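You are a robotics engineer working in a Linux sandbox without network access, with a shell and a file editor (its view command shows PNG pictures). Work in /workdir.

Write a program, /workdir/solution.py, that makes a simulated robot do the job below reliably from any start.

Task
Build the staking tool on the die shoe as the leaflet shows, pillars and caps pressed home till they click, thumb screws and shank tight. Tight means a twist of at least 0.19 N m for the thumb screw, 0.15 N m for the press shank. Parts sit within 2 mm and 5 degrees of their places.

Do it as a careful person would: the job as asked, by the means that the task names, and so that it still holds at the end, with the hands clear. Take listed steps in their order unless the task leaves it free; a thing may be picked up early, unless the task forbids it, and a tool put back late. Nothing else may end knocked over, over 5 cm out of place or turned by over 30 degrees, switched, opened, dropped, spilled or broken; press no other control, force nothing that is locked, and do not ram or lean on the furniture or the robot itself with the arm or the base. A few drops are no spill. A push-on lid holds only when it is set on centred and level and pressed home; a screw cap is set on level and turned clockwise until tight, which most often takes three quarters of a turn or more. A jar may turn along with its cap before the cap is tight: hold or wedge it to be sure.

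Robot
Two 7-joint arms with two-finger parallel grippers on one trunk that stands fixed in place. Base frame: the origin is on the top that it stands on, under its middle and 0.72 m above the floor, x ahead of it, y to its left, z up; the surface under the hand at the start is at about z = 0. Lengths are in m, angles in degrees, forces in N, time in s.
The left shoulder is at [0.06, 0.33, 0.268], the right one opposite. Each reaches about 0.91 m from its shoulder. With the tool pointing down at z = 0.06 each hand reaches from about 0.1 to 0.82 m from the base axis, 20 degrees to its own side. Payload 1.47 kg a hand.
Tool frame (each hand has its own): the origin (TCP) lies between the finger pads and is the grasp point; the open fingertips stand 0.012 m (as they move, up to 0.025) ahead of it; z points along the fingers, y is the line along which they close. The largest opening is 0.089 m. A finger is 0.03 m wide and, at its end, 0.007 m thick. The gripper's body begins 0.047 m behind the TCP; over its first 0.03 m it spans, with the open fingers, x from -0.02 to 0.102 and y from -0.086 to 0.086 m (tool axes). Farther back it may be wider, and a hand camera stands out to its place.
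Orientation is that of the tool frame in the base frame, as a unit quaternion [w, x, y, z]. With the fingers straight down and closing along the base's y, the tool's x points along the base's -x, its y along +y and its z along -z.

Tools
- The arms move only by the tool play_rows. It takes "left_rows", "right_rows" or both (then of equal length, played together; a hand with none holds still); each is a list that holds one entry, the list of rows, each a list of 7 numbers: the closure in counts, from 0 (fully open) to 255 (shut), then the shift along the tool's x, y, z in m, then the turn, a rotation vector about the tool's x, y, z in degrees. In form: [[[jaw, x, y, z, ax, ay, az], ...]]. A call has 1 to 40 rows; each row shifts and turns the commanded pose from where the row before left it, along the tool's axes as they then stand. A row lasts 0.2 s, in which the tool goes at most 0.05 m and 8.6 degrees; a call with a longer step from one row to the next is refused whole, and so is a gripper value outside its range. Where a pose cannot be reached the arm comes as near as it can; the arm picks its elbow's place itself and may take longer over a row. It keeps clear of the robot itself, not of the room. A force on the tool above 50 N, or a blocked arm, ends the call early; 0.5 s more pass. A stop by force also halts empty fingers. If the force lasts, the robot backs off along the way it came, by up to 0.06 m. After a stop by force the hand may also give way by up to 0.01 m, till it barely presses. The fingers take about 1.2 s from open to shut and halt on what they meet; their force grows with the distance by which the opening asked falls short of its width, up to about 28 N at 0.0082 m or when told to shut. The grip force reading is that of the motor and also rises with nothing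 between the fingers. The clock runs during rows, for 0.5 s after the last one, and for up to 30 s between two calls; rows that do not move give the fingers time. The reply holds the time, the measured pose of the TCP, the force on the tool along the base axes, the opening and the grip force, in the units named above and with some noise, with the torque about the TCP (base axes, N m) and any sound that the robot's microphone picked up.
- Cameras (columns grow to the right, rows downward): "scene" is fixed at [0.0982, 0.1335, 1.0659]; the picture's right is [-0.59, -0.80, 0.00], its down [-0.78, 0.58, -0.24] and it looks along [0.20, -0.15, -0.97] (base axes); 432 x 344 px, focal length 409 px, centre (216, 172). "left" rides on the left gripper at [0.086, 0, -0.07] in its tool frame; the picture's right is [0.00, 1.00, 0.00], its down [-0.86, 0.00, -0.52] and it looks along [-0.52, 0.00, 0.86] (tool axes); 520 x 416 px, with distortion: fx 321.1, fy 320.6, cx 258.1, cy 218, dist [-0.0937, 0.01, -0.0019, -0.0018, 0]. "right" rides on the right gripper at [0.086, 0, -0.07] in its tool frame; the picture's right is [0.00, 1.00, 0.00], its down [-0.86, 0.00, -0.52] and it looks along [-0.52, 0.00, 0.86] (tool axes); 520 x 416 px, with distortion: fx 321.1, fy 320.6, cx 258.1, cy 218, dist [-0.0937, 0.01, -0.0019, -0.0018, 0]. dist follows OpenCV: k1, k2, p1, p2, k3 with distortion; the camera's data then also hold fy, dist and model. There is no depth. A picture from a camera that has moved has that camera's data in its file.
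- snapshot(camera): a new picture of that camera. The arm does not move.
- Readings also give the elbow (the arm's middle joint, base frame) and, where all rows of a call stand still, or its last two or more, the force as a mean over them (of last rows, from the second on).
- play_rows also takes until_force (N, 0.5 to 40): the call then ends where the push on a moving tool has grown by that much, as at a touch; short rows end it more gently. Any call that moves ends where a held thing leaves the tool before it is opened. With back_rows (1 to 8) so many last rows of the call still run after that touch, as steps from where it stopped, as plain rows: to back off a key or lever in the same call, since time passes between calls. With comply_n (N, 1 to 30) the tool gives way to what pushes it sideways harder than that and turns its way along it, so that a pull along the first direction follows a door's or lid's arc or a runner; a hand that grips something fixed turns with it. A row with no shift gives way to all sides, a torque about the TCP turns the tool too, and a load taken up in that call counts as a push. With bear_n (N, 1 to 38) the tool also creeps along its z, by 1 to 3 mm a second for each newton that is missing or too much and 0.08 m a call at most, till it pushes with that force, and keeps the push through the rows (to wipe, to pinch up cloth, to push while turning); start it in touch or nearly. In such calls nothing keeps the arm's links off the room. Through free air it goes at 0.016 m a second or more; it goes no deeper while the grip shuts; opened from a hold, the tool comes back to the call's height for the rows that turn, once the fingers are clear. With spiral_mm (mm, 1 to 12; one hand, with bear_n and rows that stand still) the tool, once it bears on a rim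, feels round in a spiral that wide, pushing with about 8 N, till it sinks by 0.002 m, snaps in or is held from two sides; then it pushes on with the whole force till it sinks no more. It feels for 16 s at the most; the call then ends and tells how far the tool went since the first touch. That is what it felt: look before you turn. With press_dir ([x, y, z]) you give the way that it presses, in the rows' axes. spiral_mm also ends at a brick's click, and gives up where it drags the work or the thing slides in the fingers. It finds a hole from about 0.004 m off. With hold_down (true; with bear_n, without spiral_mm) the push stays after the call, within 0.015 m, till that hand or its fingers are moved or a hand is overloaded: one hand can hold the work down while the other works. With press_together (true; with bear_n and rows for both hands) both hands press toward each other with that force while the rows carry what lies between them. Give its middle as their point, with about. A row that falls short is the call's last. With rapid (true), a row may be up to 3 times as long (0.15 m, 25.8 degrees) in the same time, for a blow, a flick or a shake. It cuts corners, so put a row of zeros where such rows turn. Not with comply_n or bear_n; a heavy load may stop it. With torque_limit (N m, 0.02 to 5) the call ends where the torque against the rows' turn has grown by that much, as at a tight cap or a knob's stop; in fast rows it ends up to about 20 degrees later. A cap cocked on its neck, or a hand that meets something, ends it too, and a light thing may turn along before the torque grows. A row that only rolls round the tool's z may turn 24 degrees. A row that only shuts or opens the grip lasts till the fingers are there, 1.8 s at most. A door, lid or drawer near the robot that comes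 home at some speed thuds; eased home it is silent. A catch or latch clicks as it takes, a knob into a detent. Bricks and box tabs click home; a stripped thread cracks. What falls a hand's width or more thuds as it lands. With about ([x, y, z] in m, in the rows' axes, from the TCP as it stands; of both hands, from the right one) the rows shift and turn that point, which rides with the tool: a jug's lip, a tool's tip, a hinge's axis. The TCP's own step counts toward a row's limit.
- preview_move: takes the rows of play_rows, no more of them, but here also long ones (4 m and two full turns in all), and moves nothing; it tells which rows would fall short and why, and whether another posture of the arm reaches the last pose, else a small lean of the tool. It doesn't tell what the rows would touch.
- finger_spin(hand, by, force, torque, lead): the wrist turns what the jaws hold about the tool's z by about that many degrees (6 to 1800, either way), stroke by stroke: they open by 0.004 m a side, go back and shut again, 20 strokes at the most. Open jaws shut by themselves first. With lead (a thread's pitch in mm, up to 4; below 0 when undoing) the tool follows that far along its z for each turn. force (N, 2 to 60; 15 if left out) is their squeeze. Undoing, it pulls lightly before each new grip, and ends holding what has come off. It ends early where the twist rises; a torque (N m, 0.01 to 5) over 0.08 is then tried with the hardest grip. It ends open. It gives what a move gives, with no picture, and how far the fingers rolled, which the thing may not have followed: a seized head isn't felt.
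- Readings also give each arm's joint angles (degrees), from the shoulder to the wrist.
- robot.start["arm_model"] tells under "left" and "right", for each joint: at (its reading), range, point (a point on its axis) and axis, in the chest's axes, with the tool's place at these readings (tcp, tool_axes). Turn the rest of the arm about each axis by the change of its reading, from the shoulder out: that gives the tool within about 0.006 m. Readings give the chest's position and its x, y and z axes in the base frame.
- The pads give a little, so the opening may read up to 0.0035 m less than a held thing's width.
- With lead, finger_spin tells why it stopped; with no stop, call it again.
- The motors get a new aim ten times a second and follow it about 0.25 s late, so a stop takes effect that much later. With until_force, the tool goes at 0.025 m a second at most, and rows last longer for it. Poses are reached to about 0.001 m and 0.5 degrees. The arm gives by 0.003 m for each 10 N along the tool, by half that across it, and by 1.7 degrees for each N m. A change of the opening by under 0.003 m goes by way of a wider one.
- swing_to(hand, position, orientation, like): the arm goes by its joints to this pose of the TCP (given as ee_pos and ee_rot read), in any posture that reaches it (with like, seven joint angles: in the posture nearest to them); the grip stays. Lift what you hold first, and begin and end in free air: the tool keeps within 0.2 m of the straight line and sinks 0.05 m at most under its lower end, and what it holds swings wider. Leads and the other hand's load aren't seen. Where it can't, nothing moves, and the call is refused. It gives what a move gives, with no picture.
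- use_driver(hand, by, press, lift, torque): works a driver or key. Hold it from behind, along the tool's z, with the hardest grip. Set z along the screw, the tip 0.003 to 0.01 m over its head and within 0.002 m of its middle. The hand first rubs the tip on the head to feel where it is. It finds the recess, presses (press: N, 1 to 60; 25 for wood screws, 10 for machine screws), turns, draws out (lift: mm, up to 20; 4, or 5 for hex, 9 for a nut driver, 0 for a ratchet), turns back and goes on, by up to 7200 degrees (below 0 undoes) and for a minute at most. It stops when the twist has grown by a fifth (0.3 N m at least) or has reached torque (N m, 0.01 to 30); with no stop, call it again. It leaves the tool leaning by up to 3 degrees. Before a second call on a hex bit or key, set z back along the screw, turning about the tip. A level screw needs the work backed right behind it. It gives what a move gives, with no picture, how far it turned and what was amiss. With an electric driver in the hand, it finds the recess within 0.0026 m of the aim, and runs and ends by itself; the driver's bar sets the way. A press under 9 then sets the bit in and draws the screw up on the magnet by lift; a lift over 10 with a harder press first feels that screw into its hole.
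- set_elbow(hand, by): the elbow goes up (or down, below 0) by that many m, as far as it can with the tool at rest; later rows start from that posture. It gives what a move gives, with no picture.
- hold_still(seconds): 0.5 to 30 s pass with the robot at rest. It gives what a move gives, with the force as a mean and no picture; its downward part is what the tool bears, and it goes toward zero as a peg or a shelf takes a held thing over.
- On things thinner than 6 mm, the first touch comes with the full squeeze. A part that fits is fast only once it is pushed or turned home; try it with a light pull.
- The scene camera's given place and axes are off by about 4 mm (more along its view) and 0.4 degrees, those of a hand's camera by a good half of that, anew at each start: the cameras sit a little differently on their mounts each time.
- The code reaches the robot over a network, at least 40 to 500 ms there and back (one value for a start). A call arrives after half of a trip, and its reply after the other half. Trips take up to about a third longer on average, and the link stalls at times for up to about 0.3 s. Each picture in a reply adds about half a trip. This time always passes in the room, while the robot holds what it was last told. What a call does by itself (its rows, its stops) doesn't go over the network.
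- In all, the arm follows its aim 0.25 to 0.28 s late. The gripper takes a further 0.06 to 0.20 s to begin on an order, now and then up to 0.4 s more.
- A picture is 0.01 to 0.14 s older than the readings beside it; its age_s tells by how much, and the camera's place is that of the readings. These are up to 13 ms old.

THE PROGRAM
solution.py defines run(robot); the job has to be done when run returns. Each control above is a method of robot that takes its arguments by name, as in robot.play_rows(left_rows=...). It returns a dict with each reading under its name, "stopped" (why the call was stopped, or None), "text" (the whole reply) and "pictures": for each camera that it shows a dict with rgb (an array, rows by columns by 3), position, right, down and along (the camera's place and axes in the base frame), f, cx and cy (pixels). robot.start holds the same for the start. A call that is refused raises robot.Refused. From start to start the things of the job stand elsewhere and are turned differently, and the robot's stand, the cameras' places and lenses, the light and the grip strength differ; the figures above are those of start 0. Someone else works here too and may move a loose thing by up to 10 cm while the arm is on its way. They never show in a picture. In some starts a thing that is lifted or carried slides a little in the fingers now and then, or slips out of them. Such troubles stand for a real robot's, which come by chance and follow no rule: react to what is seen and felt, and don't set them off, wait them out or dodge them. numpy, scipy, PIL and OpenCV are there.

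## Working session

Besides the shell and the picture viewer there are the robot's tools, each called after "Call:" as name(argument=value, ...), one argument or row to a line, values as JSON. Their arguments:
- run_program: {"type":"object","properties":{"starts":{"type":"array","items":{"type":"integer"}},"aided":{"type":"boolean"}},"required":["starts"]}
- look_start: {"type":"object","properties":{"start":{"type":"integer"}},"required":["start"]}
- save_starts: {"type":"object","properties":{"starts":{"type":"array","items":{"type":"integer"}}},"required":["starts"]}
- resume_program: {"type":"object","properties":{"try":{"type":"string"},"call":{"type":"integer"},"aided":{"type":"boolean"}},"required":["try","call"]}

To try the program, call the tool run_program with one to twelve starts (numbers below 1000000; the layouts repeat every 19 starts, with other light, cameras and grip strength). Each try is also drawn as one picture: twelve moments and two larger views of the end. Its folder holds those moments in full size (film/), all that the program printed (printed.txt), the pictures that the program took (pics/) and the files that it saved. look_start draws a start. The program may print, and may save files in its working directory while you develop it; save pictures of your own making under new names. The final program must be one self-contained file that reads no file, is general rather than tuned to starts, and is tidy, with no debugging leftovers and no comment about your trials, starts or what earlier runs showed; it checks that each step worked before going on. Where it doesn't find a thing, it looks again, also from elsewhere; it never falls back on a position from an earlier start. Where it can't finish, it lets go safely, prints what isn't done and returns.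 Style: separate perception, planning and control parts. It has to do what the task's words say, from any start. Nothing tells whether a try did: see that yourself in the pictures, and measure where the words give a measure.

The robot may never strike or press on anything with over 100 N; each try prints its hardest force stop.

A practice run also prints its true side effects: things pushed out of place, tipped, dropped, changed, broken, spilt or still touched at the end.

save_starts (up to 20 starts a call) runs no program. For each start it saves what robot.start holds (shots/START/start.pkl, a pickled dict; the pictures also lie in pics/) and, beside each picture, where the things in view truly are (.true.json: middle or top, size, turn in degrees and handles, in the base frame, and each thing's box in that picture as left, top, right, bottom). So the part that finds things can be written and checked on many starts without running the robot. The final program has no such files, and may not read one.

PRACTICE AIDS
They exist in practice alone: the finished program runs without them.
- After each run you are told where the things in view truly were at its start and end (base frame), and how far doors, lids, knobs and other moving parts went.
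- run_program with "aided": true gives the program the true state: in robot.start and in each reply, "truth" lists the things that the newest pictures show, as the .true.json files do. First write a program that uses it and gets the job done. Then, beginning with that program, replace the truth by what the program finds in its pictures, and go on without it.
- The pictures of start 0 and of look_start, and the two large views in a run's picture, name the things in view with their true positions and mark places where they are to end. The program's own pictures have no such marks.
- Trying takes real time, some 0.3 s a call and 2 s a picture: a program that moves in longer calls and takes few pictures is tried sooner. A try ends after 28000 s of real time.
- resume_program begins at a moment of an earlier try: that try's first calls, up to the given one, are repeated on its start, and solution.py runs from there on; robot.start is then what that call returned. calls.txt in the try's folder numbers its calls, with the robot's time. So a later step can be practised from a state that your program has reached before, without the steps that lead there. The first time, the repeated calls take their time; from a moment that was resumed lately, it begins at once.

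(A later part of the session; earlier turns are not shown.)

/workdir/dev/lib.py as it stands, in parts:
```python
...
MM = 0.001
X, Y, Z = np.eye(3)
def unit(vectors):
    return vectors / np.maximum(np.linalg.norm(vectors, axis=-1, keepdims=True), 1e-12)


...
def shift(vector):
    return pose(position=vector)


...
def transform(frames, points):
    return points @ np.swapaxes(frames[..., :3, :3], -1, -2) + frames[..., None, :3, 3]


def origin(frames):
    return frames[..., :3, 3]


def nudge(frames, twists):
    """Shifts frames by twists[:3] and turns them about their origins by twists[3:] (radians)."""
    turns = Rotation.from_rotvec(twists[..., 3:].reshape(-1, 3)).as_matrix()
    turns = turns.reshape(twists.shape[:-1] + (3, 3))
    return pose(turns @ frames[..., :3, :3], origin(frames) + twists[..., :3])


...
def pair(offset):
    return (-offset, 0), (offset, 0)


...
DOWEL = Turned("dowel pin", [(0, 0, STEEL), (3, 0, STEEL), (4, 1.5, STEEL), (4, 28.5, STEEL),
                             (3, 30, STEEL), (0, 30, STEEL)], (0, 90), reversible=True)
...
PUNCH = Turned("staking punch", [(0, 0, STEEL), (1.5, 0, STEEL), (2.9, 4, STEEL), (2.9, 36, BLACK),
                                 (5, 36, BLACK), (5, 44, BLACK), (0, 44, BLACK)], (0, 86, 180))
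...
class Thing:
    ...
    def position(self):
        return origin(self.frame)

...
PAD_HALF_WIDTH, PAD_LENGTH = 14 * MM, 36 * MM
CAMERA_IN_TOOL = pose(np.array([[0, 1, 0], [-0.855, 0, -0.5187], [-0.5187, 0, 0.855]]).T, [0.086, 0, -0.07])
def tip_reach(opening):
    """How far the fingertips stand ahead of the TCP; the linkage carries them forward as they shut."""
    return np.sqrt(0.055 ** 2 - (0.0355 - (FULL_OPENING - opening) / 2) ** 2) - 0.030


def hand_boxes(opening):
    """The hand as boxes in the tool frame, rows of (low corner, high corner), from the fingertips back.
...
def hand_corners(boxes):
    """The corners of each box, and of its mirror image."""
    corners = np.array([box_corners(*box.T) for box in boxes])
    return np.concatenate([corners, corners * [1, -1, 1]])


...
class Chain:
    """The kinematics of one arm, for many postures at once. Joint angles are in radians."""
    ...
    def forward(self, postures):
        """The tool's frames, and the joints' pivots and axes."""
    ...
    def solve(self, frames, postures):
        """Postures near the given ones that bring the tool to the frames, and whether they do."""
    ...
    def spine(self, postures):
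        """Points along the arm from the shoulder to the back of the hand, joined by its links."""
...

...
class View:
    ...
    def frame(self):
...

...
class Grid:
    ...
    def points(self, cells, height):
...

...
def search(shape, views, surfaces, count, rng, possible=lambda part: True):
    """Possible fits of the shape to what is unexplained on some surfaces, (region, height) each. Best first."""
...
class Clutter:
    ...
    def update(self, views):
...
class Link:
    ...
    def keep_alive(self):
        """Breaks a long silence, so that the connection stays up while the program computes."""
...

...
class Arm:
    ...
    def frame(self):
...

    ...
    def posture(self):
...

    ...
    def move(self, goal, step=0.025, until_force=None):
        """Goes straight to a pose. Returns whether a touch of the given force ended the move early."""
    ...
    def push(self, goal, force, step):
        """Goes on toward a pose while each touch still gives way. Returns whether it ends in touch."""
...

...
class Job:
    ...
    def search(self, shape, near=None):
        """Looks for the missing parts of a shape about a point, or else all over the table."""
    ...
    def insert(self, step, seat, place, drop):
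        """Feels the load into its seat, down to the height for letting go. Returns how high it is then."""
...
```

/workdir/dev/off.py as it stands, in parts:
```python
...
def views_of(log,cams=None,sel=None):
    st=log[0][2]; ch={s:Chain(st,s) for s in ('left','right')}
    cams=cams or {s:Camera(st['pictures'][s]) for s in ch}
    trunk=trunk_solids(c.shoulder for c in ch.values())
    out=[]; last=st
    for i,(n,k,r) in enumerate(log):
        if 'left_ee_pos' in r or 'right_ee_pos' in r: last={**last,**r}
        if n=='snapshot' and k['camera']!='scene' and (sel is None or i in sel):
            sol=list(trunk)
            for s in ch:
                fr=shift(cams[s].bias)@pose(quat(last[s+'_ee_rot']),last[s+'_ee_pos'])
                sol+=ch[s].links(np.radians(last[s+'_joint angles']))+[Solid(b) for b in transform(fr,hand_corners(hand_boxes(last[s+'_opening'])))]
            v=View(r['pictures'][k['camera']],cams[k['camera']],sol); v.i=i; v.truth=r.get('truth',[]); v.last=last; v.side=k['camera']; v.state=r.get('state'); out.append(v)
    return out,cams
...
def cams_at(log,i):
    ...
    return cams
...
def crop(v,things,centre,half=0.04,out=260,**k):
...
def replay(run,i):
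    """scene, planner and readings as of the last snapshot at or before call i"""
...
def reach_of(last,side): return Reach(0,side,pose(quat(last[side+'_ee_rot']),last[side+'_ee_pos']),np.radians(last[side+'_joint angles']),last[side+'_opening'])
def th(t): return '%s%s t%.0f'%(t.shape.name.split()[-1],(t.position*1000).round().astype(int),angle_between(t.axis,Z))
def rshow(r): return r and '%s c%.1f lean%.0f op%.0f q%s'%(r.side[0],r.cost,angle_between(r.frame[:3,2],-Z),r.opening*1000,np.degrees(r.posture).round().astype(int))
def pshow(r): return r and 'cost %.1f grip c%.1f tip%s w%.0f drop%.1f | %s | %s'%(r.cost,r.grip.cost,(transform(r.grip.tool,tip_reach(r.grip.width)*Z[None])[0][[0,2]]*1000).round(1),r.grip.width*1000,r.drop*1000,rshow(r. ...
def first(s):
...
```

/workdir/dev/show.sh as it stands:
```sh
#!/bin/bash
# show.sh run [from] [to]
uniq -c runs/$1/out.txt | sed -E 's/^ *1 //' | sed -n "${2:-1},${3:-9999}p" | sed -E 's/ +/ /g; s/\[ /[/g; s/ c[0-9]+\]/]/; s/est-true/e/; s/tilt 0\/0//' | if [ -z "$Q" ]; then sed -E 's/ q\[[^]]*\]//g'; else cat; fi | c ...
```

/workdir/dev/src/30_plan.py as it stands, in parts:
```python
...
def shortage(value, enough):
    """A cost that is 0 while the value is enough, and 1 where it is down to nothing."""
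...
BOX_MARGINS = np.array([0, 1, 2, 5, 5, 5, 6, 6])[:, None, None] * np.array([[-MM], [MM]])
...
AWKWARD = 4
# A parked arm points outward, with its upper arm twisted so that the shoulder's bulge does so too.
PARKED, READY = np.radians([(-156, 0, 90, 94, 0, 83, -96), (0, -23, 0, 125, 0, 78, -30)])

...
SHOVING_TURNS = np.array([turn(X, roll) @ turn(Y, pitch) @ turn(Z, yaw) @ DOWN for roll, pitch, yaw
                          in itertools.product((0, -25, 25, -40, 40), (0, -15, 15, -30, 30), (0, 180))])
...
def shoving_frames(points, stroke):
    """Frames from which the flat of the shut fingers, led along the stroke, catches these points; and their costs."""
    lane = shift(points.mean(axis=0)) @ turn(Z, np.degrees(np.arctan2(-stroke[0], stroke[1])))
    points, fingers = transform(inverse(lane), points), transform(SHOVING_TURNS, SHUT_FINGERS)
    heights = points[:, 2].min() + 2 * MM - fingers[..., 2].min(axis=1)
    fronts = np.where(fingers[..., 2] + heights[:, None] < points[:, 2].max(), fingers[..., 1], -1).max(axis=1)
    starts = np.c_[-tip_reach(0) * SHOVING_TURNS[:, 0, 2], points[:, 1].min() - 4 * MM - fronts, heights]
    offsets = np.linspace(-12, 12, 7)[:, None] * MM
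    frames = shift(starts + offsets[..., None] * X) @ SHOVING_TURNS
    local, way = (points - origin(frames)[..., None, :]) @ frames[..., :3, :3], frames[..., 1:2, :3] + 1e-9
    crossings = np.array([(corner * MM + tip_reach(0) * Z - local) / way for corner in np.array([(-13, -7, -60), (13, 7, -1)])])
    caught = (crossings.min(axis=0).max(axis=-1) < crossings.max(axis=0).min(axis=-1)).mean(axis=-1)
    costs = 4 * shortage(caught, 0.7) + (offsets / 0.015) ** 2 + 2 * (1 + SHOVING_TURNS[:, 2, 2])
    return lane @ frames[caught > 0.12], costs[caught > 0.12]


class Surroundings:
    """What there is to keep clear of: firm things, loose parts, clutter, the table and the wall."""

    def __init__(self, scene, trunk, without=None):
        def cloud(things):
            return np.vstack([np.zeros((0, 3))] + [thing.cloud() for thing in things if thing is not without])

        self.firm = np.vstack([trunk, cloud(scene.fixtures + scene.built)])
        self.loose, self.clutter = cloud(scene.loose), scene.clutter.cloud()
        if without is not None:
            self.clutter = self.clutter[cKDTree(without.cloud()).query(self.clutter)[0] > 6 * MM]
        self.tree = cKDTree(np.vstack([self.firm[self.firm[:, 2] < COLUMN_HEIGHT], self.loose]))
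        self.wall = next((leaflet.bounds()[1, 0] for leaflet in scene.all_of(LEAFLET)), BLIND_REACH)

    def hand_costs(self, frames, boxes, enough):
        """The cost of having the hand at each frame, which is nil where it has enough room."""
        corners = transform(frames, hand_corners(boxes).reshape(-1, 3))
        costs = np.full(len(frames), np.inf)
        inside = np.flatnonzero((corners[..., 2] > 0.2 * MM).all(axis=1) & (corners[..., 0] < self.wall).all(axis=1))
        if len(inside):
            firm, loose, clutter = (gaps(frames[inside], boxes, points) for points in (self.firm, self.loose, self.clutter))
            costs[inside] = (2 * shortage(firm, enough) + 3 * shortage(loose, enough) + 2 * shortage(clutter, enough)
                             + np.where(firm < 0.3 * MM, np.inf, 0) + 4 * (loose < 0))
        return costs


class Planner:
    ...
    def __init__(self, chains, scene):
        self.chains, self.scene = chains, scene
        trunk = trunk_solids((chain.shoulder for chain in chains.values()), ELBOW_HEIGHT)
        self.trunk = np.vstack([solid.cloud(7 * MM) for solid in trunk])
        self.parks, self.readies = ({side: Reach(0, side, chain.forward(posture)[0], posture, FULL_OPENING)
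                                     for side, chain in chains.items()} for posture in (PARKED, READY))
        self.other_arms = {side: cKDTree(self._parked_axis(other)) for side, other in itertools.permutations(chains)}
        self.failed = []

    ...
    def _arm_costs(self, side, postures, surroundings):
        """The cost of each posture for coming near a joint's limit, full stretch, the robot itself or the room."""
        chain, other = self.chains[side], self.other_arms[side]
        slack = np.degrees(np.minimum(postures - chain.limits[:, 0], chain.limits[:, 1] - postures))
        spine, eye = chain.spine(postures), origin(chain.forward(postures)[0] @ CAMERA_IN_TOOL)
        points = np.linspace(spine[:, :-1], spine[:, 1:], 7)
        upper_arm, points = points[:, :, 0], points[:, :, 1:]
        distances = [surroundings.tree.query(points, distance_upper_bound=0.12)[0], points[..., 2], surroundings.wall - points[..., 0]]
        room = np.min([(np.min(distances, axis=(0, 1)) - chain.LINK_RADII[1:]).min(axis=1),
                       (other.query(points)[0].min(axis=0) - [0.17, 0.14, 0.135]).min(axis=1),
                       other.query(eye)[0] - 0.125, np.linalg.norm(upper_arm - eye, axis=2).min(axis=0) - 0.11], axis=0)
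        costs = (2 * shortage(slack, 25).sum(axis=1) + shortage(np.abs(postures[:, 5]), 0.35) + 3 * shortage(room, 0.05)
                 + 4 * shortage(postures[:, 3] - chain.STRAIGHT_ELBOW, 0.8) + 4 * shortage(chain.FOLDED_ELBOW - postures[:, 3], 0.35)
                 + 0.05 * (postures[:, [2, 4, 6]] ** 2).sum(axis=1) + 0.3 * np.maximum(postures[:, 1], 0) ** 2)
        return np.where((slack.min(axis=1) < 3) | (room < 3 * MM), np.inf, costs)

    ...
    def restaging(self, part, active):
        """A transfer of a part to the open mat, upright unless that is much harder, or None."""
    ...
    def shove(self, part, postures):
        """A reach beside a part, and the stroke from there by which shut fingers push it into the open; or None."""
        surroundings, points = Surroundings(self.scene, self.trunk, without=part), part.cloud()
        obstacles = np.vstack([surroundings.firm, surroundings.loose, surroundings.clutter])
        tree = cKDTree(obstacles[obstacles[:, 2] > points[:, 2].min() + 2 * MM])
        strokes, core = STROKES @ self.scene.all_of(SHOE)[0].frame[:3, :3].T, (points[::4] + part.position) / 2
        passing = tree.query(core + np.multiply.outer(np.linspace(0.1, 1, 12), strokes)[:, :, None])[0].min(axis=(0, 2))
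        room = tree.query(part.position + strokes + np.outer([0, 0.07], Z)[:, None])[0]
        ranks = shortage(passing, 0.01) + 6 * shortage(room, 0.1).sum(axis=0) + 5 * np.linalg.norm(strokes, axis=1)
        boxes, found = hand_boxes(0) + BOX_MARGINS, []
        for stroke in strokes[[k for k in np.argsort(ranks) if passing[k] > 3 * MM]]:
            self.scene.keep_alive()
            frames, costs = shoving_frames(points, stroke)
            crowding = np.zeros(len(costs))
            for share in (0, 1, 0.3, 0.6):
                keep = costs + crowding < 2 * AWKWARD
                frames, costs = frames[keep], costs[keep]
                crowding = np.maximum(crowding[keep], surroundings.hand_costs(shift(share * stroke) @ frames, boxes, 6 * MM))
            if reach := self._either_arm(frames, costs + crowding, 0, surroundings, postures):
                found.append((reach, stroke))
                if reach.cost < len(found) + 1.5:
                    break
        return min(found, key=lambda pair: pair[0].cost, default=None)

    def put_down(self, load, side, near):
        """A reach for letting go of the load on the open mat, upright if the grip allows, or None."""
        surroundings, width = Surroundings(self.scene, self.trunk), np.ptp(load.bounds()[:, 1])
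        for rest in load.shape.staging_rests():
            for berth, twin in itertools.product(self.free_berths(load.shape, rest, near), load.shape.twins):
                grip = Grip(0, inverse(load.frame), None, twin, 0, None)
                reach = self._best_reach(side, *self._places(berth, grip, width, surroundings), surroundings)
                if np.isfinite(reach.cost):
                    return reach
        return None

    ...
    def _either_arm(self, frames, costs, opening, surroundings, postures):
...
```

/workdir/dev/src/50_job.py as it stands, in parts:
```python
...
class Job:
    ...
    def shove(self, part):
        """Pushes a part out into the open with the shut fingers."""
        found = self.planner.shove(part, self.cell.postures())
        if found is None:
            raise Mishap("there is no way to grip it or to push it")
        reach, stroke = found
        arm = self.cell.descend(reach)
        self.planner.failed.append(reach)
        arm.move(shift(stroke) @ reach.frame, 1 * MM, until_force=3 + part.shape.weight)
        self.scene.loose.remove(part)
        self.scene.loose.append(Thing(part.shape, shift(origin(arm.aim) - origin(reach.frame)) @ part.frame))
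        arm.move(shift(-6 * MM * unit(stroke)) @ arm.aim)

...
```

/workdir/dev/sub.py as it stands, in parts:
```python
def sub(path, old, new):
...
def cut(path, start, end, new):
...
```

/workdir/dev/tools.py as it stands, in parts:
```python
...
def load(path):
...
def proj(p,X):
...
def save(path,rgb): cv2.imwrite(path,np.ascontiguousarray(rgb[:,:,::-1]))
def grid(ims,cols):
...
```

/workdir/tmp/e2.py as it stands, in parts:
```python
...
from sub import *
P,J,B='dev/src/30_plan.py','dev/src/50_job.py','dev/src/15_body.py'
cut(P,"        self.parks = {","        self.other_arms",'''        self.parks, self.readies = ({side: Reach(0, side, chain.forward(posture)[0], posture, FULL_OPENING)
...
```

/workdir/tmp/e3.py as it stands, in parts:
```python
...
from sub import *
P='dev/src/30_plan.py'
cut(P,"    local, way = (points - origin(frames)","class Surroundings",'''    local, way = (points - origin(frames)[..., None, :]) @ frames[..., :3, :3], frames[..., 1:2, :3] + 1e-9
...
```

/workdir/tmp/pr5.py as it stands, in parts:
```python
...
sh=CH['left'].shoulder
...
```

```bash
cd /workdir; export OMP_NUM_THREADS=1 OPENBLAS_NUM_THREADS=1; cat >> tmp/pr5.py <<'E'
print('----')
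def dist(P): W=transform(F,np.array(P,float).reshape(-1,3)*MM); return np.linalg.norm(W[...,:2]-sh[:2],axis=-1).min(1)*1000
fing=np.array([np.linalg.norm(transform(f,hand_corners(hand_boxes(o)[:2]).reshape(-1,3))[:,:2]-sh[:2],axis=1).min()*1000 for f,o in zip(F,op)])
prim={'fing':fing,'ax-50':dist([0,0,-50]),'ax-100':dist([0,0,-100]),'ax-150':dist([0,0,-150]),'ax-250':dist([0,0,-250]),'side':dist([[0,45,-50],[0,-45,-50]]),'cam':dist([90,0,-78]),'xp':dist([30,0,-100]),'xm':dist([-30,0,-100])}
names=list(prim); A=np.array([prim[n] for n in names]).T
for label,m in (('body',body),('arm',~body)):
    m=m&(A[:,1]<170); x0=np.percentile(A[m],8,axis=0)
    r=least_squares(lambda x:(A[m]-x).min(1),x0,loss='soft_l1',f_scale=2); res=(A[m]-r.x); who=res.argmin(1)
    print(label,m.sum(),np.percentile(res.min(1),[1,10,50,90,97,99]).round(1))
    for k,n in enumerate(names):
        if (who==k).any(): print('  ',n,round(r.x[k]),(who==k).sum(),np.percentile(A[m][who==k,k],[5,50,90,100]).round())
E
python tmp/pr5.py | sed -n '/----/,$p'
```

```text
----
body 251 [-13.7  -8.8  -0.1   6.7   9.1  10.6]
   fing 66 77 [53. 66. 73. 76.]
   ax-50 115 38 [106. 115. 121. 125.]
   ax-250 131 11 [121. 132. 139. 145.]
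   side 88 68 [78. 88. 96. 99.]
   cam 85 47 [78. 85. 91. 94.]
   xp 113 10 [105. 113. 118. 129.]
arm 108 [-9.  -5.6  0.   4.   6.2  9.8]
   fing 60 5 [54. 61. 63. 65.]
   ax-50 111 11 [108. 111. 114. 115.]
   ax-100 123 28 [116. 123. 126. 134.]
   side 78 23 [71. 77. 81. 83.]
   cam 87 32 [79. 87. 93. 96.]
   xm 96 9 [ 88.  97. 100. 102.]
```

```bash
cd /workdir; export OMP_NUM_THREADS=1 OPENBLAS_NUM_THREADS=1; Q=1 W=190 dev/show.sh 027_start2 100 145 | cut -c1-200;  Q=1 W=190 dev/show.sh 027_start2 470 1100 | grep -i "relocate\|pick\|Done\|take_st\|shove" | cut -c1-150 | head -60; Q=1 W=190 dev/show.sh 027_start18 100 150 | cut -c1-200; python - <<'E'
import sys; sys.path.insert(0,'/workdir/dev')
from off import *
ims=[]
for run,sel in (('027_start18',(113,127,661,662,667,668)),('027_start2',(108,109,119,120,134,135))):
    log=load('runs/'+run); idx=[i for i,(n,k,r) in enumerate(log) if n=='snapshot']
    for s in sel:
        i=max(j for j in idx if j<=s); v=views_of(log,cams_at(log,i),[i])[0][0]
        c=(0.21,0.225,0) if '18' in run else (0.376,0.082 if s<125 else 0.15,0)
        ims.append(crop(v,[],c,0.06,300))
save('tmp/x.png',grid(ims,6))
E
```

```text
[353 741s] transfer cost 1.5 grip c0.5 tip[-6. 28.9] drop-0.0 | l c0.0 lean0 op29 q[-9 -7 0 147 0 40 3] | l c0.9 lean0 op29 q[39 -13 0 154 0 40 -6]
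[358 754s] track pillar q0.56 d[0.1 0.1 0. ] r0.0 e [-0.2 -0.3 0.3] 
[360 759s] pick opening 15.5 of 15.6
[365 766s] track pillar q0.49 d[0.2 -0.7 -0.3] r0.9 e [0.6 -0.5 0.1] tilt 1/0
[367 770s] push touched False short by 0.0 F[0.6 -0.2 -1. ]
[368 773s] heard snap
[369 774s] push touched True short by 5.4 F[-1.2 1. -1.1]
[369 774s] insert height 0.4
[372 777s] settle pillar m0.18 q0.50 d[0.1 0.1 0. ] r0.0 e [-0.1 -0.4 0. ] 
Done: fit the guide pillar
[379 789s] settle spring m1.42 q0.89 d[0.1 -0.2 -0. ] r0.7 e [0.2 -0.7 -0. ] tilt 1/0
[379 789s] relocate spring[251 -337 24] t0 moved 0.1 e [0.1 -0.5 0. ] 
[379 789s] transfer cost 1.6 grip c1.1 tip[-1.2 10.8] drop0.0 | l c0.2 lean15 op39 q[71 45 1 83 12 39 -41] | l c0.3 lean15 op39 q[52 3 0 145 25 22 -61]
[385 806s] track spring q0.70 d[-0.1 -0.3 0. ] r0.0 e [0. -0.9 0. ] 
[387 811s] pick opening 25.0 of 25.4
[393 818s] track spring q0.86 d[-0.2 0. 1. ] r0.2 e [-0.1 -0.4 1.9] 
[395 822s] push touched False short by 0.0 F[0.4 0.1 -0.1]
[397 832s] push touched True short by 6.7 F[-0.5 0. 0.4]
[397 832s] insert height 1.7
[400 834s] settle spring m0.47 q0.82 d[0.1 -1.1 1.6] r0.0 e [-0.1 -0.6 1.6] 
[407 848s] press force 10 ok True height 0.5
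Done: fit the die spring
[419 873s] settle spring m1.68 q0.99 d[0.1 -0.1 0.3] r0.2 e [0.3 -0.8 0.3] 
[419 873s] relocate spring[396 -407 24] t0 moved 0.2 e [0.1 -0.7 0. ] 
[419 873s] transfer cost 1.5 grip c0.3 tip[0. 10.2] drop0.0 | r c0.9 lean0 op39 q[-13 -4 0 154 0 30 1] | r c0.3 lean0 op39 q[60 21 0 116 0 43 -30]
[424 886s] track spring q0.72 d[-0.2 0.1 0. ] r0.0 e [-0.1 -0.7 0. ] 
[426 891s] pick opening 26.1 of 25.4
[432 900s] track spring q0.76 d[-0.3 -0. 1. ] r0.4 e [-1. 0.7 0.9] 
[434 904s] push touched False short by 0.0 F[-0.4 0.1 -1. ]
[436 914s] push touched True short by 6.2 F[0.1 -1. 0.2]
[436 914s] insert height 1.2
[439 917s] settle spring m0.51 q0.77 d[0.6 0.1 -0.5] r0.0 e [-0.6 -0.4 -0.5] 
Done: fit the die spring
[446 927s] settle plate m3.20 q1.04 d[-0. 0. -0.] r0.5 e [0.1 -0.9 0.2] 
[446 927s] relocate plate[545 -241 6] t0 moved 0.2 e [0.2 -1. 0.2] 
[446 927s] transfer cost 0.4 grip c0.2 tip[0. -3.4] drop-0.0 | r c0.1 lean0 op58 q[10 23 0 123 0 33 -8] | r c0.1 lean0 op58 q[56 9 0 130 0 41 -34]
[453 942s] track plate q1.14 d[-0.2 -0.1 0. ] r0.0 e [-0.1 -1.1 0.2] 
[455 948s] pick opening 44.0 of 44.0
[460 958s] track plate q1.04 d[-0.4 -0.7 0.2] r0.2 e [-0.1 -0.2 1.1] 
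[462 963s] push touched False short by 0.0 F[-0.6 -0.1 -2.6]
[464 968s] push touched True short by 5.5 F[0.1 0.3 -2. ]
[464 968s] insert height 0.5
[467 971s] settle plate m0.87 q0.99 d[0.2 0.4 -0.1] r0.0 e [-0. -0.2 0.1] 
Done: fit the punch plate
[481 996s] settle punch m0.83 q0.55 d[-0.1 0. -0.3] r0.3 e [0.1 -1. -0.2] tilt 86/86
[481 996s] relocate punch[367 100 4] t86 moved 0.3 e [0.1 -1. 0.1] tilt 86/86
[439 956s] transfer cost 2.1 grip c1.3 tip[3.2 11.3] drop0.0 | l c0.4 lean15 op39 q[65 53 1 68 16 55 102] | l c0.4 lean15 op39 q[66 1 0 142 -8 52 -18]
[444 972s] track spring q0.85 d[0.2 0.1 0. ] r0.0 e [-0.6 0.5 0. ] 
[446 978s] pick opening 24.6 of 25.4
[452 986s] track spring q0.74 d[-0.7 -0. 0.3] r0.6 e [-0.3 0.1 0.4] 
[454 990s] push touched False short by 0.0 F[0.6 0. -1.8]
[456 1000s] push touched True short by 5.5 F[-0.9 -0.4 0.6]
[456 1000s] insert height 0.5
[459 1002s] settle spring m0.61 q0.83 d[0.7 0.3 0.3] r0.0 e [-1. 0.7 0.3] 
Done: fit the die spring
[475 1030s] settle spring m1.73 q1.02 d[0. 0. 0.2] r0.2 e [-0.5 1. 0.2] 
[475 1030s] relocate spring[465 -261 24] t0 moved 0.4 e [-0.5 1. 0. ] 
[475 1030s] transfer cost 0.6 grip c0.3 tip[0. 10.2] drop0.0 | r c0.0 lean0 op39 q[10 7 0 141 0 33 7] | r c0.3 lean0 op39 q[73 22 0 114 0 44 -17]
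[481 1045s] track spring q0.81 d[0.3 -0.1 0. ] r0.0 e [-0.2 0.8 0. ] 
[483 1050s] pick opening 24.8 of 25.4
[489 1062s] track spring q0.73 d[-0.1 -0.2 0.5] r0.7 e [-0.3 -0.1 -0.8] tilt 1/1
[491 1067s] push touched False short by 0.0 F[0.3 -2.3 -0.1]
[493 1077s] push touched True short by 5.3 F[-0.5 -2. 0.8]
[493 1077s] insert height 0.3
[496 1079s] settle spring m0.51 q0.76 d[-0. 0.1 -1. ] r0.0 e [-0.8 -0.5 -1. ] 
Done: fit the die spring
[511 1112s] settle plate m3.27 q1.04 d[-0.1 -0.2 0.7] r0.1 e [-0.4 0.6 0.9] 
[511 1112s] relocate plate[242 -141 6] t0 moved 0.2 e [-0.3 0.8 0.2] 
[511 1112s] transfer cost 2.6 grip c1.6 tip[2.5 -1.5] drop0.0 | l c0.1 lean15 op58 q[70 34 0 103 -3 58 -8] | l c0.9 lean15 op58 q[61 -13 0 153 -9 53 -23]
[517 1127s] track plate q0.96 d[0.1 -0. 0. ] r0.0 e [-0.2 0.7 0.2] 
[519 1133s] pick opening 44.1 of 44.0
[525 1141s] track plate q0.86 d[-0.4 -0.3 0.1] r0.1 e [-0. 0.6 0. ] 
[527 1146s] push touched False short by 0.0 F[-1.3 2.5 -0.8]
[529 1150s] push touched True short by 5.5 F[-0.3 0.2 -1.6]
[529 1150s] insert height 0.5
[532 1153s] settle plate m0.64 q0.85 d[0.4 -0.1 -0.1] r0.0 e [-0.4 0.3 0.1] 
Done: fit the punch plate
[539 1164s] settle punch m1.01 q0.63 d[-0.1 -0.2 -0.8] r2.3 e [-0.4 -1.2 -0.7] tilt 84/86
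[539 1164s] relocate punch[333 530 4] t86 moved 1.6 e [-0.3 -1. 0.1] tilt 86/86
[539 1164s] transfer cost 17.8 grip c7.1 tip[0.1 10.4] drop20.0 | l c6.0 lean12 op24 q[-31 -4 -1 166 34 8 149] | l c4.7 lean75 op24 q[15 22 0 134 43 92 -163]
[539 1164s] transfer cost 3.9 grip c3.3 tip[-2.1 -2. ] drop1.6 | l c0.5 lean4 op24 q[-36 3 0 152 0 29 -2] | l c0.1 lean4 op24 q[-24 14 0 136 1 34 5]
[545 1182s] track punch q0.26 d[-0.3 -0.1 0. ] r0.4 e [-0.6 -1.1 0.1] tilt 86/86
[547 1187s] pick opening 5.9 of 5.8
[552 1195s] track punch q0.17 d[-0. 0.1 -0.7] r0.8 e [-0.4 -0. -1.1] tilt 85/86
[563 1211s] settle punch m0.94 q0.61 d[-0.3 0.1 -0.8] r3.4 e [-1.9 0.7 -0.6] tilt 83/86
[563 1211s] relocate punch[439 502 4] t86 moved 2.3 e [-1.6 0.5 0.1] tilt 86/86
[563 1211s] transfer cost 9.6 grip c6.6 tip[2.3 10.6] drop20.0 | l c1.2 lean26 op24 q[-23 11 -8 142 -137 -2 -42] | l c1.8 lean60 op24 q[19 9 0 141 41 82 -157]
[571 1229s] track punch q0.44 d[2.2 0.4 0. ] r1.8 e [0.6 0.9 0.1] tilt 86/86
[573 1234s] pick opening 10.4 of 10.0
[581 1244s] track punch q0.46 d[-0.5 0.4 0.6] r1.8 e [-0.3 0.1 -1.5] tilt 2/0
[583 1251s] push touched False short by 0.0 F[0.5 0.3 -0.1]
[584 1253s] push touched False short by 0.0 F[0.7 -0.3 0.1]
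[584 1253s] insert height 20.0
[587 1256s] settle punch m0.19 q0.49 d[0. -0.1 0.1] r0.0 e [-0.7 1.4 0.1] 
[602 1288s] press force 10 ok True height -0.2
Done: fit the staking punch
[650 1374s] take_stock 18 views: punch[191 235 4] t86
```

View /workdir/tmp/x.png

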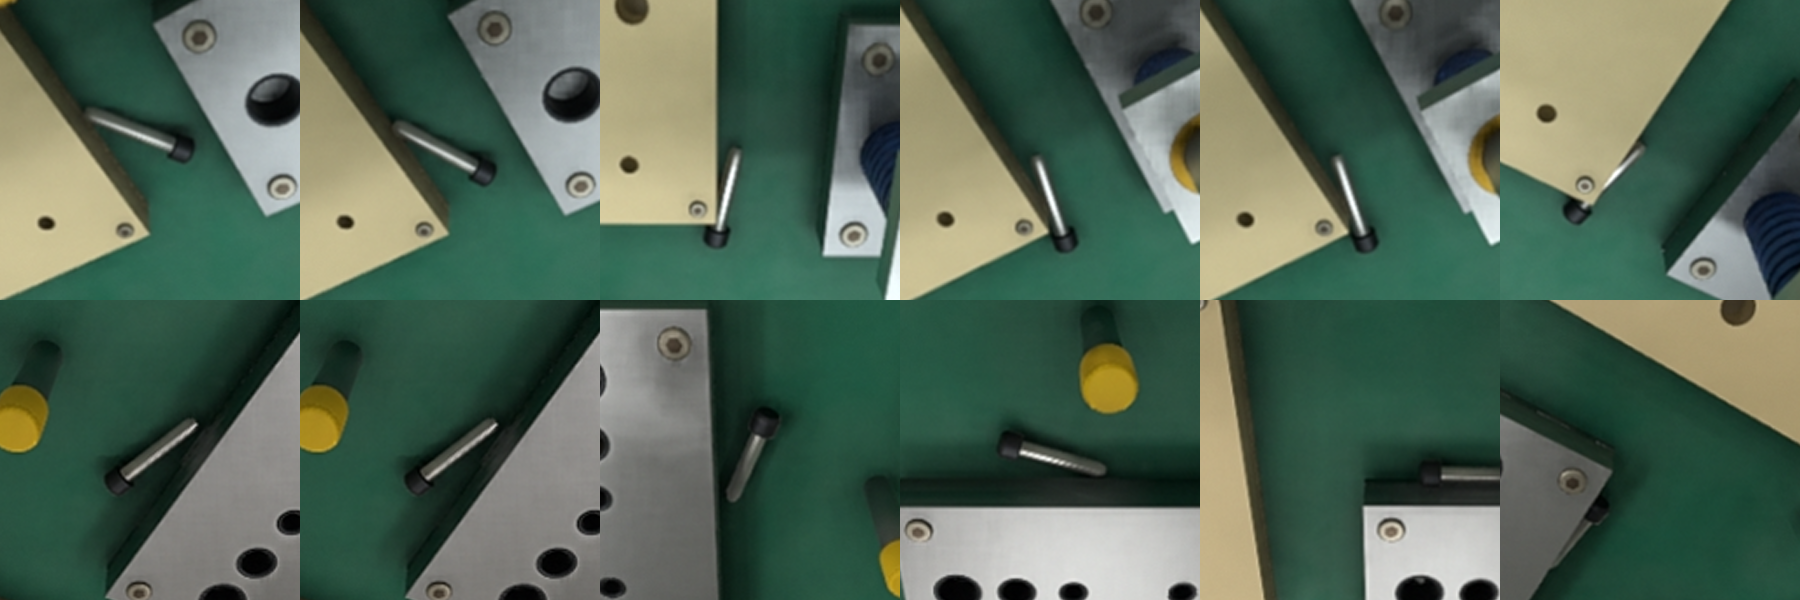

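```bash
cd /workdir; export OMP_NUM_THREADS=1 OPENBLAS_NUM_THREADS=1; cat > tmp/e4.py <<'E'
import sys; sys.path.insert(0,'/workdir/dev')
from sub import *
P,J='dev/src/30_plan.py','dev/src/50_job.py'
cut(P,"    offsets = np.linspace(-12, 12, 7)","class Surroundings",'''    offsets = np.arange(-14, 15, 2)[:, None] * MM
    frames = shift(starts + offsets[..., None] * X) @ SHOVING_TURNS
    rear = points[points[:, 1] < points[:, 1].min() + max(8 * MM, np.ptp(points[:, 1]) / 4)]
    local, way = (rear - origin(frames)[..., None, :]) @ frames[..., :3, :3], frames[..., 1:2, :3]
    met = local - way * (local[..., 1:2] / way[..., 1:2] - 7 * MM / np.abs(way[..., 1:2]))
    bites = np.minimum(PAD_HALF_WIDTH - np.abs(met[..., 0]), tip_reach(0) - met[..., 2]).max(axis=-1)
    costs = 6 * shortage(bites, 8 * MM) + (offsets / 0.015) ** 2 + 2 * (1 + SHOVING_TURNS[:, 2, 2])
    return lane @ frames[bites > 1.5 * MM], costs[bites > 1.5 * MM]


''')
cut(P,"        passing = tree.query(core","    def put_down",'''        passing = tree.query(core + np.multiply.outer(np.linspace(0.1, 1, 12), strokes)[:, :, None])[0].min(axis=(0, 2))
        room = tree.query(part.position + strokes + np.outer([0, 0.07], Z)[:, None])[0]
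        ranks = 0.5 * shortage(passing, 0.01) + 2 * shortage(room, 0.1).sum(axis=0) + 2 * np.linalg.norm(strokes, axis=1)
        ranks[passing < min(3 * MM, tree.query(core)[0].min() - MM)] = np.inf
        boxes, best, least = hand_boxes(0) + BOX_MARGINS, None, np.inf
        for rank, stroke in sorted(zip(ranks, strokes), key=lambda pair: pair[0]):
            if rank + 0.5 >= least:
                break
            self.scene.keep_alive()
            frames, costs = shoving_frames(points, stroke)
            crowding = np.zeros(len(costs))
            for share in (0, 1, 0.3, 0.6):
                keep = costs + crowding < min(2 * AWKWARD, least - rank)
                frames, costs = frames[keep], costs[keep]
                crowding = np.maximum(crowding[keep], surroundings.hand_costs(shift(share * stroke) @ frames, boxes, 4 * MM))
            reach = self._either_arm(frames, costs + crowding, 0, surroundings, postures)
            if reach and rank + reach.cost < least:
                best, least = (reach, stroke), rank + reach.cost
        return best

''')
sub(P,"""        spine, eye = chain.spine(postures), origin(chain.forward(postures)[0] @ CAMERA_IN_TOOL)
""","""        spine, tools = chain.spine(postures), chain.forward(postures)[0]
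        eye, palm = origin(tools @ CAMERA_IN_TOOL), transform(tools, np.outer([-0.05, -0.1], Z))
""")
sub(P,"""(other.query(points)[0].min(axis=0) - [0.17, 0.14, 0.135]).min(axis=1),
""","""(other.query(points)[0].min(axis=0) - [0.17, 0.145, 0.14]).min(axis=1),
                       3 * (self.columns.query(palm[..., :2])[0] - [0.121, 0.128]).min(axis=1),
""")
sub(P,"""        self.other_arms =""","""        self.columns = cKDTree([chain.shoulder[:2] for chain in chains.values()])
        self.other_arms =""")
sub(P,"(-156, 0, 90, 94, 0, 83, -96)","(-160, 22, 100, 84, -22, 86, -76)")
sub(J,"arm.move(shift(stroke) @ reach.frame, 1 * MM, until_force=3 + part.shape.weight)","arm.push(shift(stroke) @ reach.frame, 3 + part.shape.weight, 1 * MM)")
E
python tmp/e4.py; python dev/build.py; cat > tmp/c7.py <<'E'
import sys; sys.path.insert(0,'/workdir/dev')
from off import *
for s,shape,near in ((2,PUNCH,(.376,.081)),(2,PUNCH,(.128,.25)),(6,PUNCH,(.371,-.077)),(12,PUNCH,(.153,.324)),(18,PUNCH,(.222,.224)),(17,DOWEL,(.136,.265)),(('027_start18',668),PUNCH,(.191,.235)),(('027_start2',140),PUNCH,(.367,.1)),(('027_start2',500),PUNCH,(.367,.1))):
    sc,P,last=first(s) if type(s) is int else replay(*s)[1:]
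    part=min([t for t in sc.loose if t.shape is shape],key=lambda t:np.linalg.norm(t.position[:2]-near)); t=time.time()
    plan=P.restaging(part,'left'); t1=time.time()
    f=P.shove(part,{s:np.radians(last[s+'_joint angles']) for s in P.chains})
    print(s,th(part),part.axis,'%.0fs'%(t1-t),pshow(plan))
    print('    shove %.0fs'%(time.time()-t1), f and (rshow(f[0]),(f[1]*1000).round(),transform(f[0].frame,tip_reach(0)*Z[None])*1000,'x',f[0].frame[:3,0],'z',f[0].frame[:3,2]))
print([(rshow(r),origin(r.frame),P.chains[r.side].spine(r.posture)) for r in P.parks.values()])
E
python tmp/c7.py
```

```text
2 punch[376  81   4] t86 [0.34 0.94 0.07] 7s cost 11.6 grip c7.0 tip[ 8.2 10.3] w10 drop1.8 | l c3.9 lean56 op14 q[   8   23    1  136   67   62 -157] | l c0.7 lean56 op24 q[  50   42    5  104   99   38 -139]
    shove 4s ('l c0.3 lean0 op0 q[ 34   9   0 146   0  25  34]', array([ -0., -50.,   0.]), array([[382.83, 114.25,   2.  ]]), 'x', array([ 1., -0.,  0.]), 'z', array([ 0.,  0., -1.]))
2 punch[128 250   4] t86 [ 0.94 -0.34  0.07] 9s cost 6.4 grip c4.4 tip[2.7 8.5] w10 drop1.7 | r c0.2 lean26 op24 q[ 72  37   2 103  36  45  67] | r c1.5 lean26 op24 q[ 28  -2   0 156  -1  51  -1]
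    shove 6s ('r c2.2 lean15 op0 q[ 76  35   2 106  22  33 105]', array([-78., -78.,   0.]), array([[153.  , 259.95,   5.88]]), 'x', array([ 0.68, -0.68, -0.26]), 'z', array([-0.18,  0.18, -0.97]))
6 punch[371 -77   4] t86 [0.25 0.96 0.07] 11s None
    shove 12s ('l c0.8 lean0 op0 q[ 49  23   0 123   0  33  49]', array([ -0., -80.,   0.]), array([[382.18, -43.13,   2.  ]]), 'x', array([ 1., -0.,  0.]), 'z', array([ 0.,  0., -1.]))
12 punch[153 324   4] t86 [0.34 0.94 0.07] 12s None
    shove 12s ('r c4.3 lean29 op0 q[73 50  3 83 37 40 29]', array([ 21., -77.,   0.]), array([[157.56, 359.48,   8.48]]), 'x', array([ 0.9 ,  0.36, -0.23]), 'z', array([-0.36,  0.33, -0.88]))
18 punch[222 224   4] t86 [-0.78 -0.62  0.07] 12s None
    shove 2s ('r c1.6 lean15 op0 q[ 75  27   1 122  11  17 156]', array([50., -0.,  0.]), array([[190.63, 219.6 ,   5.88]]), 'x', array([-0.  , -0.97, -0.26]), 'z', array([ 0.  ,  0.26, -0.97]))
17 pin[136 265  15] t0 [0. 0. 1.] 26s cost 3.6 grip c1.6 tip[2.2 4.2] w8 drop-0.0 | r c0.3 lean30 op22 q[ 74  32   4 111  51  30  79] | r c1.5 lean30 op22 q[  61   64   -2   61  -13   27 -154]
    shove 20s ('r c1.6 lean29 op0 q[ 71  54   1  69  25  73 110]', array([-78., -78.,   0.]), array([[149.71, 273.04,   8.48]]), 'x', array([ 0.61, -0.76, -0.23]), 'z', array([-0.47, -0.11, -0.88]))
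('027_start18', 668) punch[191 234   4] t86 [-0.96  0.27  0.07] 11s None
    shove 6s ('r c3.5 lean0 op0 q[ 73  35   0 103   0  42 -17]', array([-50.,   0.,   0.]), array([[223.53, 220.53,   2.  ]]), 'x', array([0., 1., 0.]), 'z', array([ 0.,  0., -1.]))
('027_start2', 140) punch[367 100   4] t86 [0.06 1.   0.07] 8s None
    shove 11s ('r c1.9 lean0 op0 q[ 55  34   0 106   0  41  55]', array([ -0., -50.,   0.]), array([[381.47, 133.71,   2.  ]]), 'x', array([ 1., -0.,  0.]), 'z', array([ 0.,  0., -1.]))
('027_start2', 500) punch[367 100   4] t86 [0.07 1.   0.07] 9s None
    shove 18s ('r c1.9 lean0 op0 q[ 55  34   0 106   0  41  55]', array([ -0., -50.,   0.]), array([[381.36, 133.33,   2.  ]]), 'x', array([ 1., -0.,  0.]), 'z', array([ 0.,  0., -1.]))
[('l c0.0 lean13 op89 q[-160   22  100   84  -22   86  -76]', array([0.16, 0.83, 0.45]), array([[ 0.06,  0.33,  0.27],
       [-0.02,  0.41,  0.54],
       [ 0.11,  0.72,  0.67],
       [ 0.14,  0.78,  0.7 ],
       [ 0.15,  0.8 ,  0.6 ]])), ('r c0.0 lean13 op89 q[-160   22  100   84  -22   86  -76]', array([ 0.16, -0.83,  0.45]), array([[ 0.06, -0.33,  0.27],
       [-0.02, -0.41,  0.54],
       [ 0.11, -0.72,  0.67],
       [ 0.14, -0.78,  0.7 ],
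       [ 0.15, -0.8 ,  0.6 ]]))]
```

```bash
cd /workdir; export OMP_NUM_THREADS=1 OPENBLAS_NUM_THREADS=1; cat > tmp/c10.py <<'E'
import sys,glob,re; sys.path.insert(0,'dev')
from off import *
np.set_printoptions(precision=0)
for run in sys.argv[1:]:
    with open(f'runs/{run}/log.pkl','rb') as f:
        i=0; last={}
        while True:
            try: n,k,r=pickle.load(f)
            except EOFError: break
            last.update(r)
            if i==0: ch={s:Chain(r,s) for s in ('left','right')}
            if n=='preview_move' and 'body' in r['text']:
                s='left' if 'left_rows' in k else 'right'; R=reach_of(last,s); fr=R.frame
                m=re.search(r'\(row (\d+): ([^;]*); short by ([\d.]+) m and ([\d.]+) deg',r['text'])
                for row in k[s+'_rows'][0][:int(m[1])]: prev=fr; fr=fr@nudge(np.eye(4),np.r_[row[1:4],np.radians(row[4:])])
                fr=shift(float(m[3])*unit(origin(prev)-origin(fr)))@fr
                d=lambda P:np.linalg.norm(transform(fr,np.array(P,float).reshape(-1,3)*MM)[:,:2]-[.06,.33],axis=1).min()*1000
                q=ch[s].solve(fr[None],R.posture[None])[0][0]
                print(i,origin(fr)*1000,'z',fr[:3,2]*100,'x',fr[:3,0]*100,'op%.0f'%(R.opening*1000),'ax',np.array([d([0,0,z]) for z in (0,-50,-100,-150,-250)]),'side %.0f cam %.0f'%(d([[0,45,-50],[0,-45,-50]]),d([90,0,-78])),'spine',(ch[s].spine(q)[1:4]*1000).round().tolist())
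            i+=1
E
python tmp/c10.py 027_start17 027_start12
```

```text
164 [140. 263. 108.] z [-45.  22. -87.] x [ 78. -38. -50.] op21 ax [105. 129. 153. 178. 227.] side 128 cam 220 spine [[120.0, -148.0, 496.0], [204.0, 151.0, 332.0], [257.0, 207.0, 333.0]]
226 [138. 260. 104.] z [-30.  40. -87.] x [ 52. -69. -50.] op22 ax [105. 129. 154. 179. 229.] side 130 cam 221 spine [[101.0, -170.0, 516.0], [154.0, 113.0, 315.0], [216.0, 156.0, 329.0]]
237 [142. 265. 106.] z [-50.  -1. -87.] x [ 87.   3. -50.] op22 ax [105. 125. 147. 169. 216.] side 107 cam 208 spine [[135.0, -114.0, 458.0], [232.0, 202.0, 340.0], [272.0, 268.0, 331.0]]
249 [138. 259. 106.] z [-15.  47. -87.] x [ 24. -83. -50.] op22 ax [105. 127. 150. 174. 222.] side 116 cam 214 spine [[92.0, -180.0, 523.0], [118.0, 93.0, 303.0], [176.0, 135.0, 332.0]]
362 [140. 263. 107.] z [-44.  24. -87.] x [ 76. -41. -50.] op22 ax [105. 129. 154. 179. 229.] side 130 cam 221 spine [[119.0, -151.0, 498.0], [200.0, 146.0, 330.0], [255.0, 201.0, 332.0]]
376 [152. 295. 109.] z [  9.  67. -74.] x [ 92. -34. -19.] op0 ax [ 99. 111. 131. 156. 213.] side 112 cam 205 spine [[89.0, -153.0, 505.0], [120.0, 75.0, 240.0], [128.0, 122.0, 301.0]]
391 [141. 264. 106.] z [-50.   4. -87.] x [ 86.  -6. -50.] op21 ax [105. 126. 149. 172. 220.] side 112 cam 212 spine [[133.0, -122.0, 468.0], [228.0, 190.0, 337.0], [271.0, 253.0, 331.0]]
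406 [147. 290. 136.] z [-26.  62. -74.] x [ 97.  17. -20.] op0 ax [ 96. 123. 153. 184. 248.] side 107 cam 208 spine [[104.0, -176.0, 519.0], [140.0, 114.0, 324.0], [215.0, 128.0, 328.0]]
530 [151. 296. 111.] z [  9.  67. -74.] x [ 92. -34. -20.] op0 ax [ 98. 110. 131. 156. 213.] side 111 cam 204 spine [[94.0, -154.0, 506.0], [107.0, 78.0, 243.0], [129.0, 122.0, 303.0]]
545 [136. 260. 107.] z [-10.  49. -87.] x [ 16. -85. -50.] op22 ax [104. 125. 147. 170. 218.] side 110 cam 209 spine [[84.0, -180.0, 524.0], [107.0, 89.0, 299.0], [161.0, 132.0, 332.0]]
562 [143. 281. 160.] z [-26.  62. -74.] x [ 97.  17. -20.] op0 ax [ 96. 125. 155. 187. 252.] side 106 cam 207 spine [[92.0, -194.0, 531.0], [136.0, 101.0, 346.0], [210.0, 119.0, 353.0]]
599 [160. 350. 112.] z [-35.  33. -88.] x [ 91.  35. -23.] op0 ax [102. 117. 135. 155. 197.] side 115 cam 210 spine [[123.0, -107.0, 455.0], [200.0, 209.0, 324.0], [251.0, 265.0, 340.0]]
```

```bash
cd /workdir; export OMP_NUM_THREADS=1 OPENBLAS_NUM_THREADS=1; python tmp/pr1.py | tail -26 | head -13; python - <<'E'
import sys; sys.path.insert(0,'/workdir/dev')
from off import *
log=load('runs/027_start17'); idx=[i for i,(n,k,r) in enumerate(log) if n=='snapshot' and 150<i<260]
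ims=[]
for i in idx:
    p=list(log[i][2]['pictures'].values())[0]; 
    from tools import proj
    uv=proj(p,[0.06,0.33,0.05]); d=(np.array([0.06,0.33,0.05])-p['position'])@p['along']
    if d>0 and 0<uv[0]<520 and 0<uv[1]<416: ims.append(p['rgb'])
print(len(ims)); save('tmp/x.png',grid(ims[:6],3))
print(log[164][2]['text']); print(log[226][2]['text'])
E
```

```text
az      30   100   160   200   235   270   305   340   380   420   480   560
-135     x     x     x     x     x     x     x     x     x     x     x     x
-120     x     x     x     x     x     x     x     x     x     x     x     x
-105     x     x     x     x     x     x     x  197b   66o   56o   44o    --
 -90     x   73b   73o   73o   80o   84o   64o   90o   89o   62o   47o    --
 -75   78b   70b   71o   71o   93o   96o   76o  110o  110o   85o   54o   28o
 -60   82b   78o   90o   85o  122o  124o  120o  125o  125o  100o   63o   43o
 -45   86b   98o  110o  109o  141o  144o  144o  132o  132o  107o   74o   57o
 -30   90b  111o  122o  122o  145o  150o  152o  140o  132o  109o   85o   69o
 -15   94b  115o  126o  127o  135o  141o  145o  136o  134o  109o   95o     x
   0   95b  103o  114o  116o  121o  117o  122o     x     x     x     x     x
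  15     x     x     x     x     x     x     x     x     x     x     x     x
  30     x     x     x     x     x     x     x     x     x     x     x     x
9
right hand would fall short: row 2, 3 (row 2: the arm would meet the robot's body; short by 0.032 m and 0.0 degrees; no clear posture reaches the last pose from here; it does with the tool turned by [4.0, -14.0, -5.0] degrees about the base axes)
right hand would fall short: row 2 (row 2: the arm would meet the robot's body; short by 0.029 m and 0.0 degrees; another posture of the arm reaches the last pose)
```

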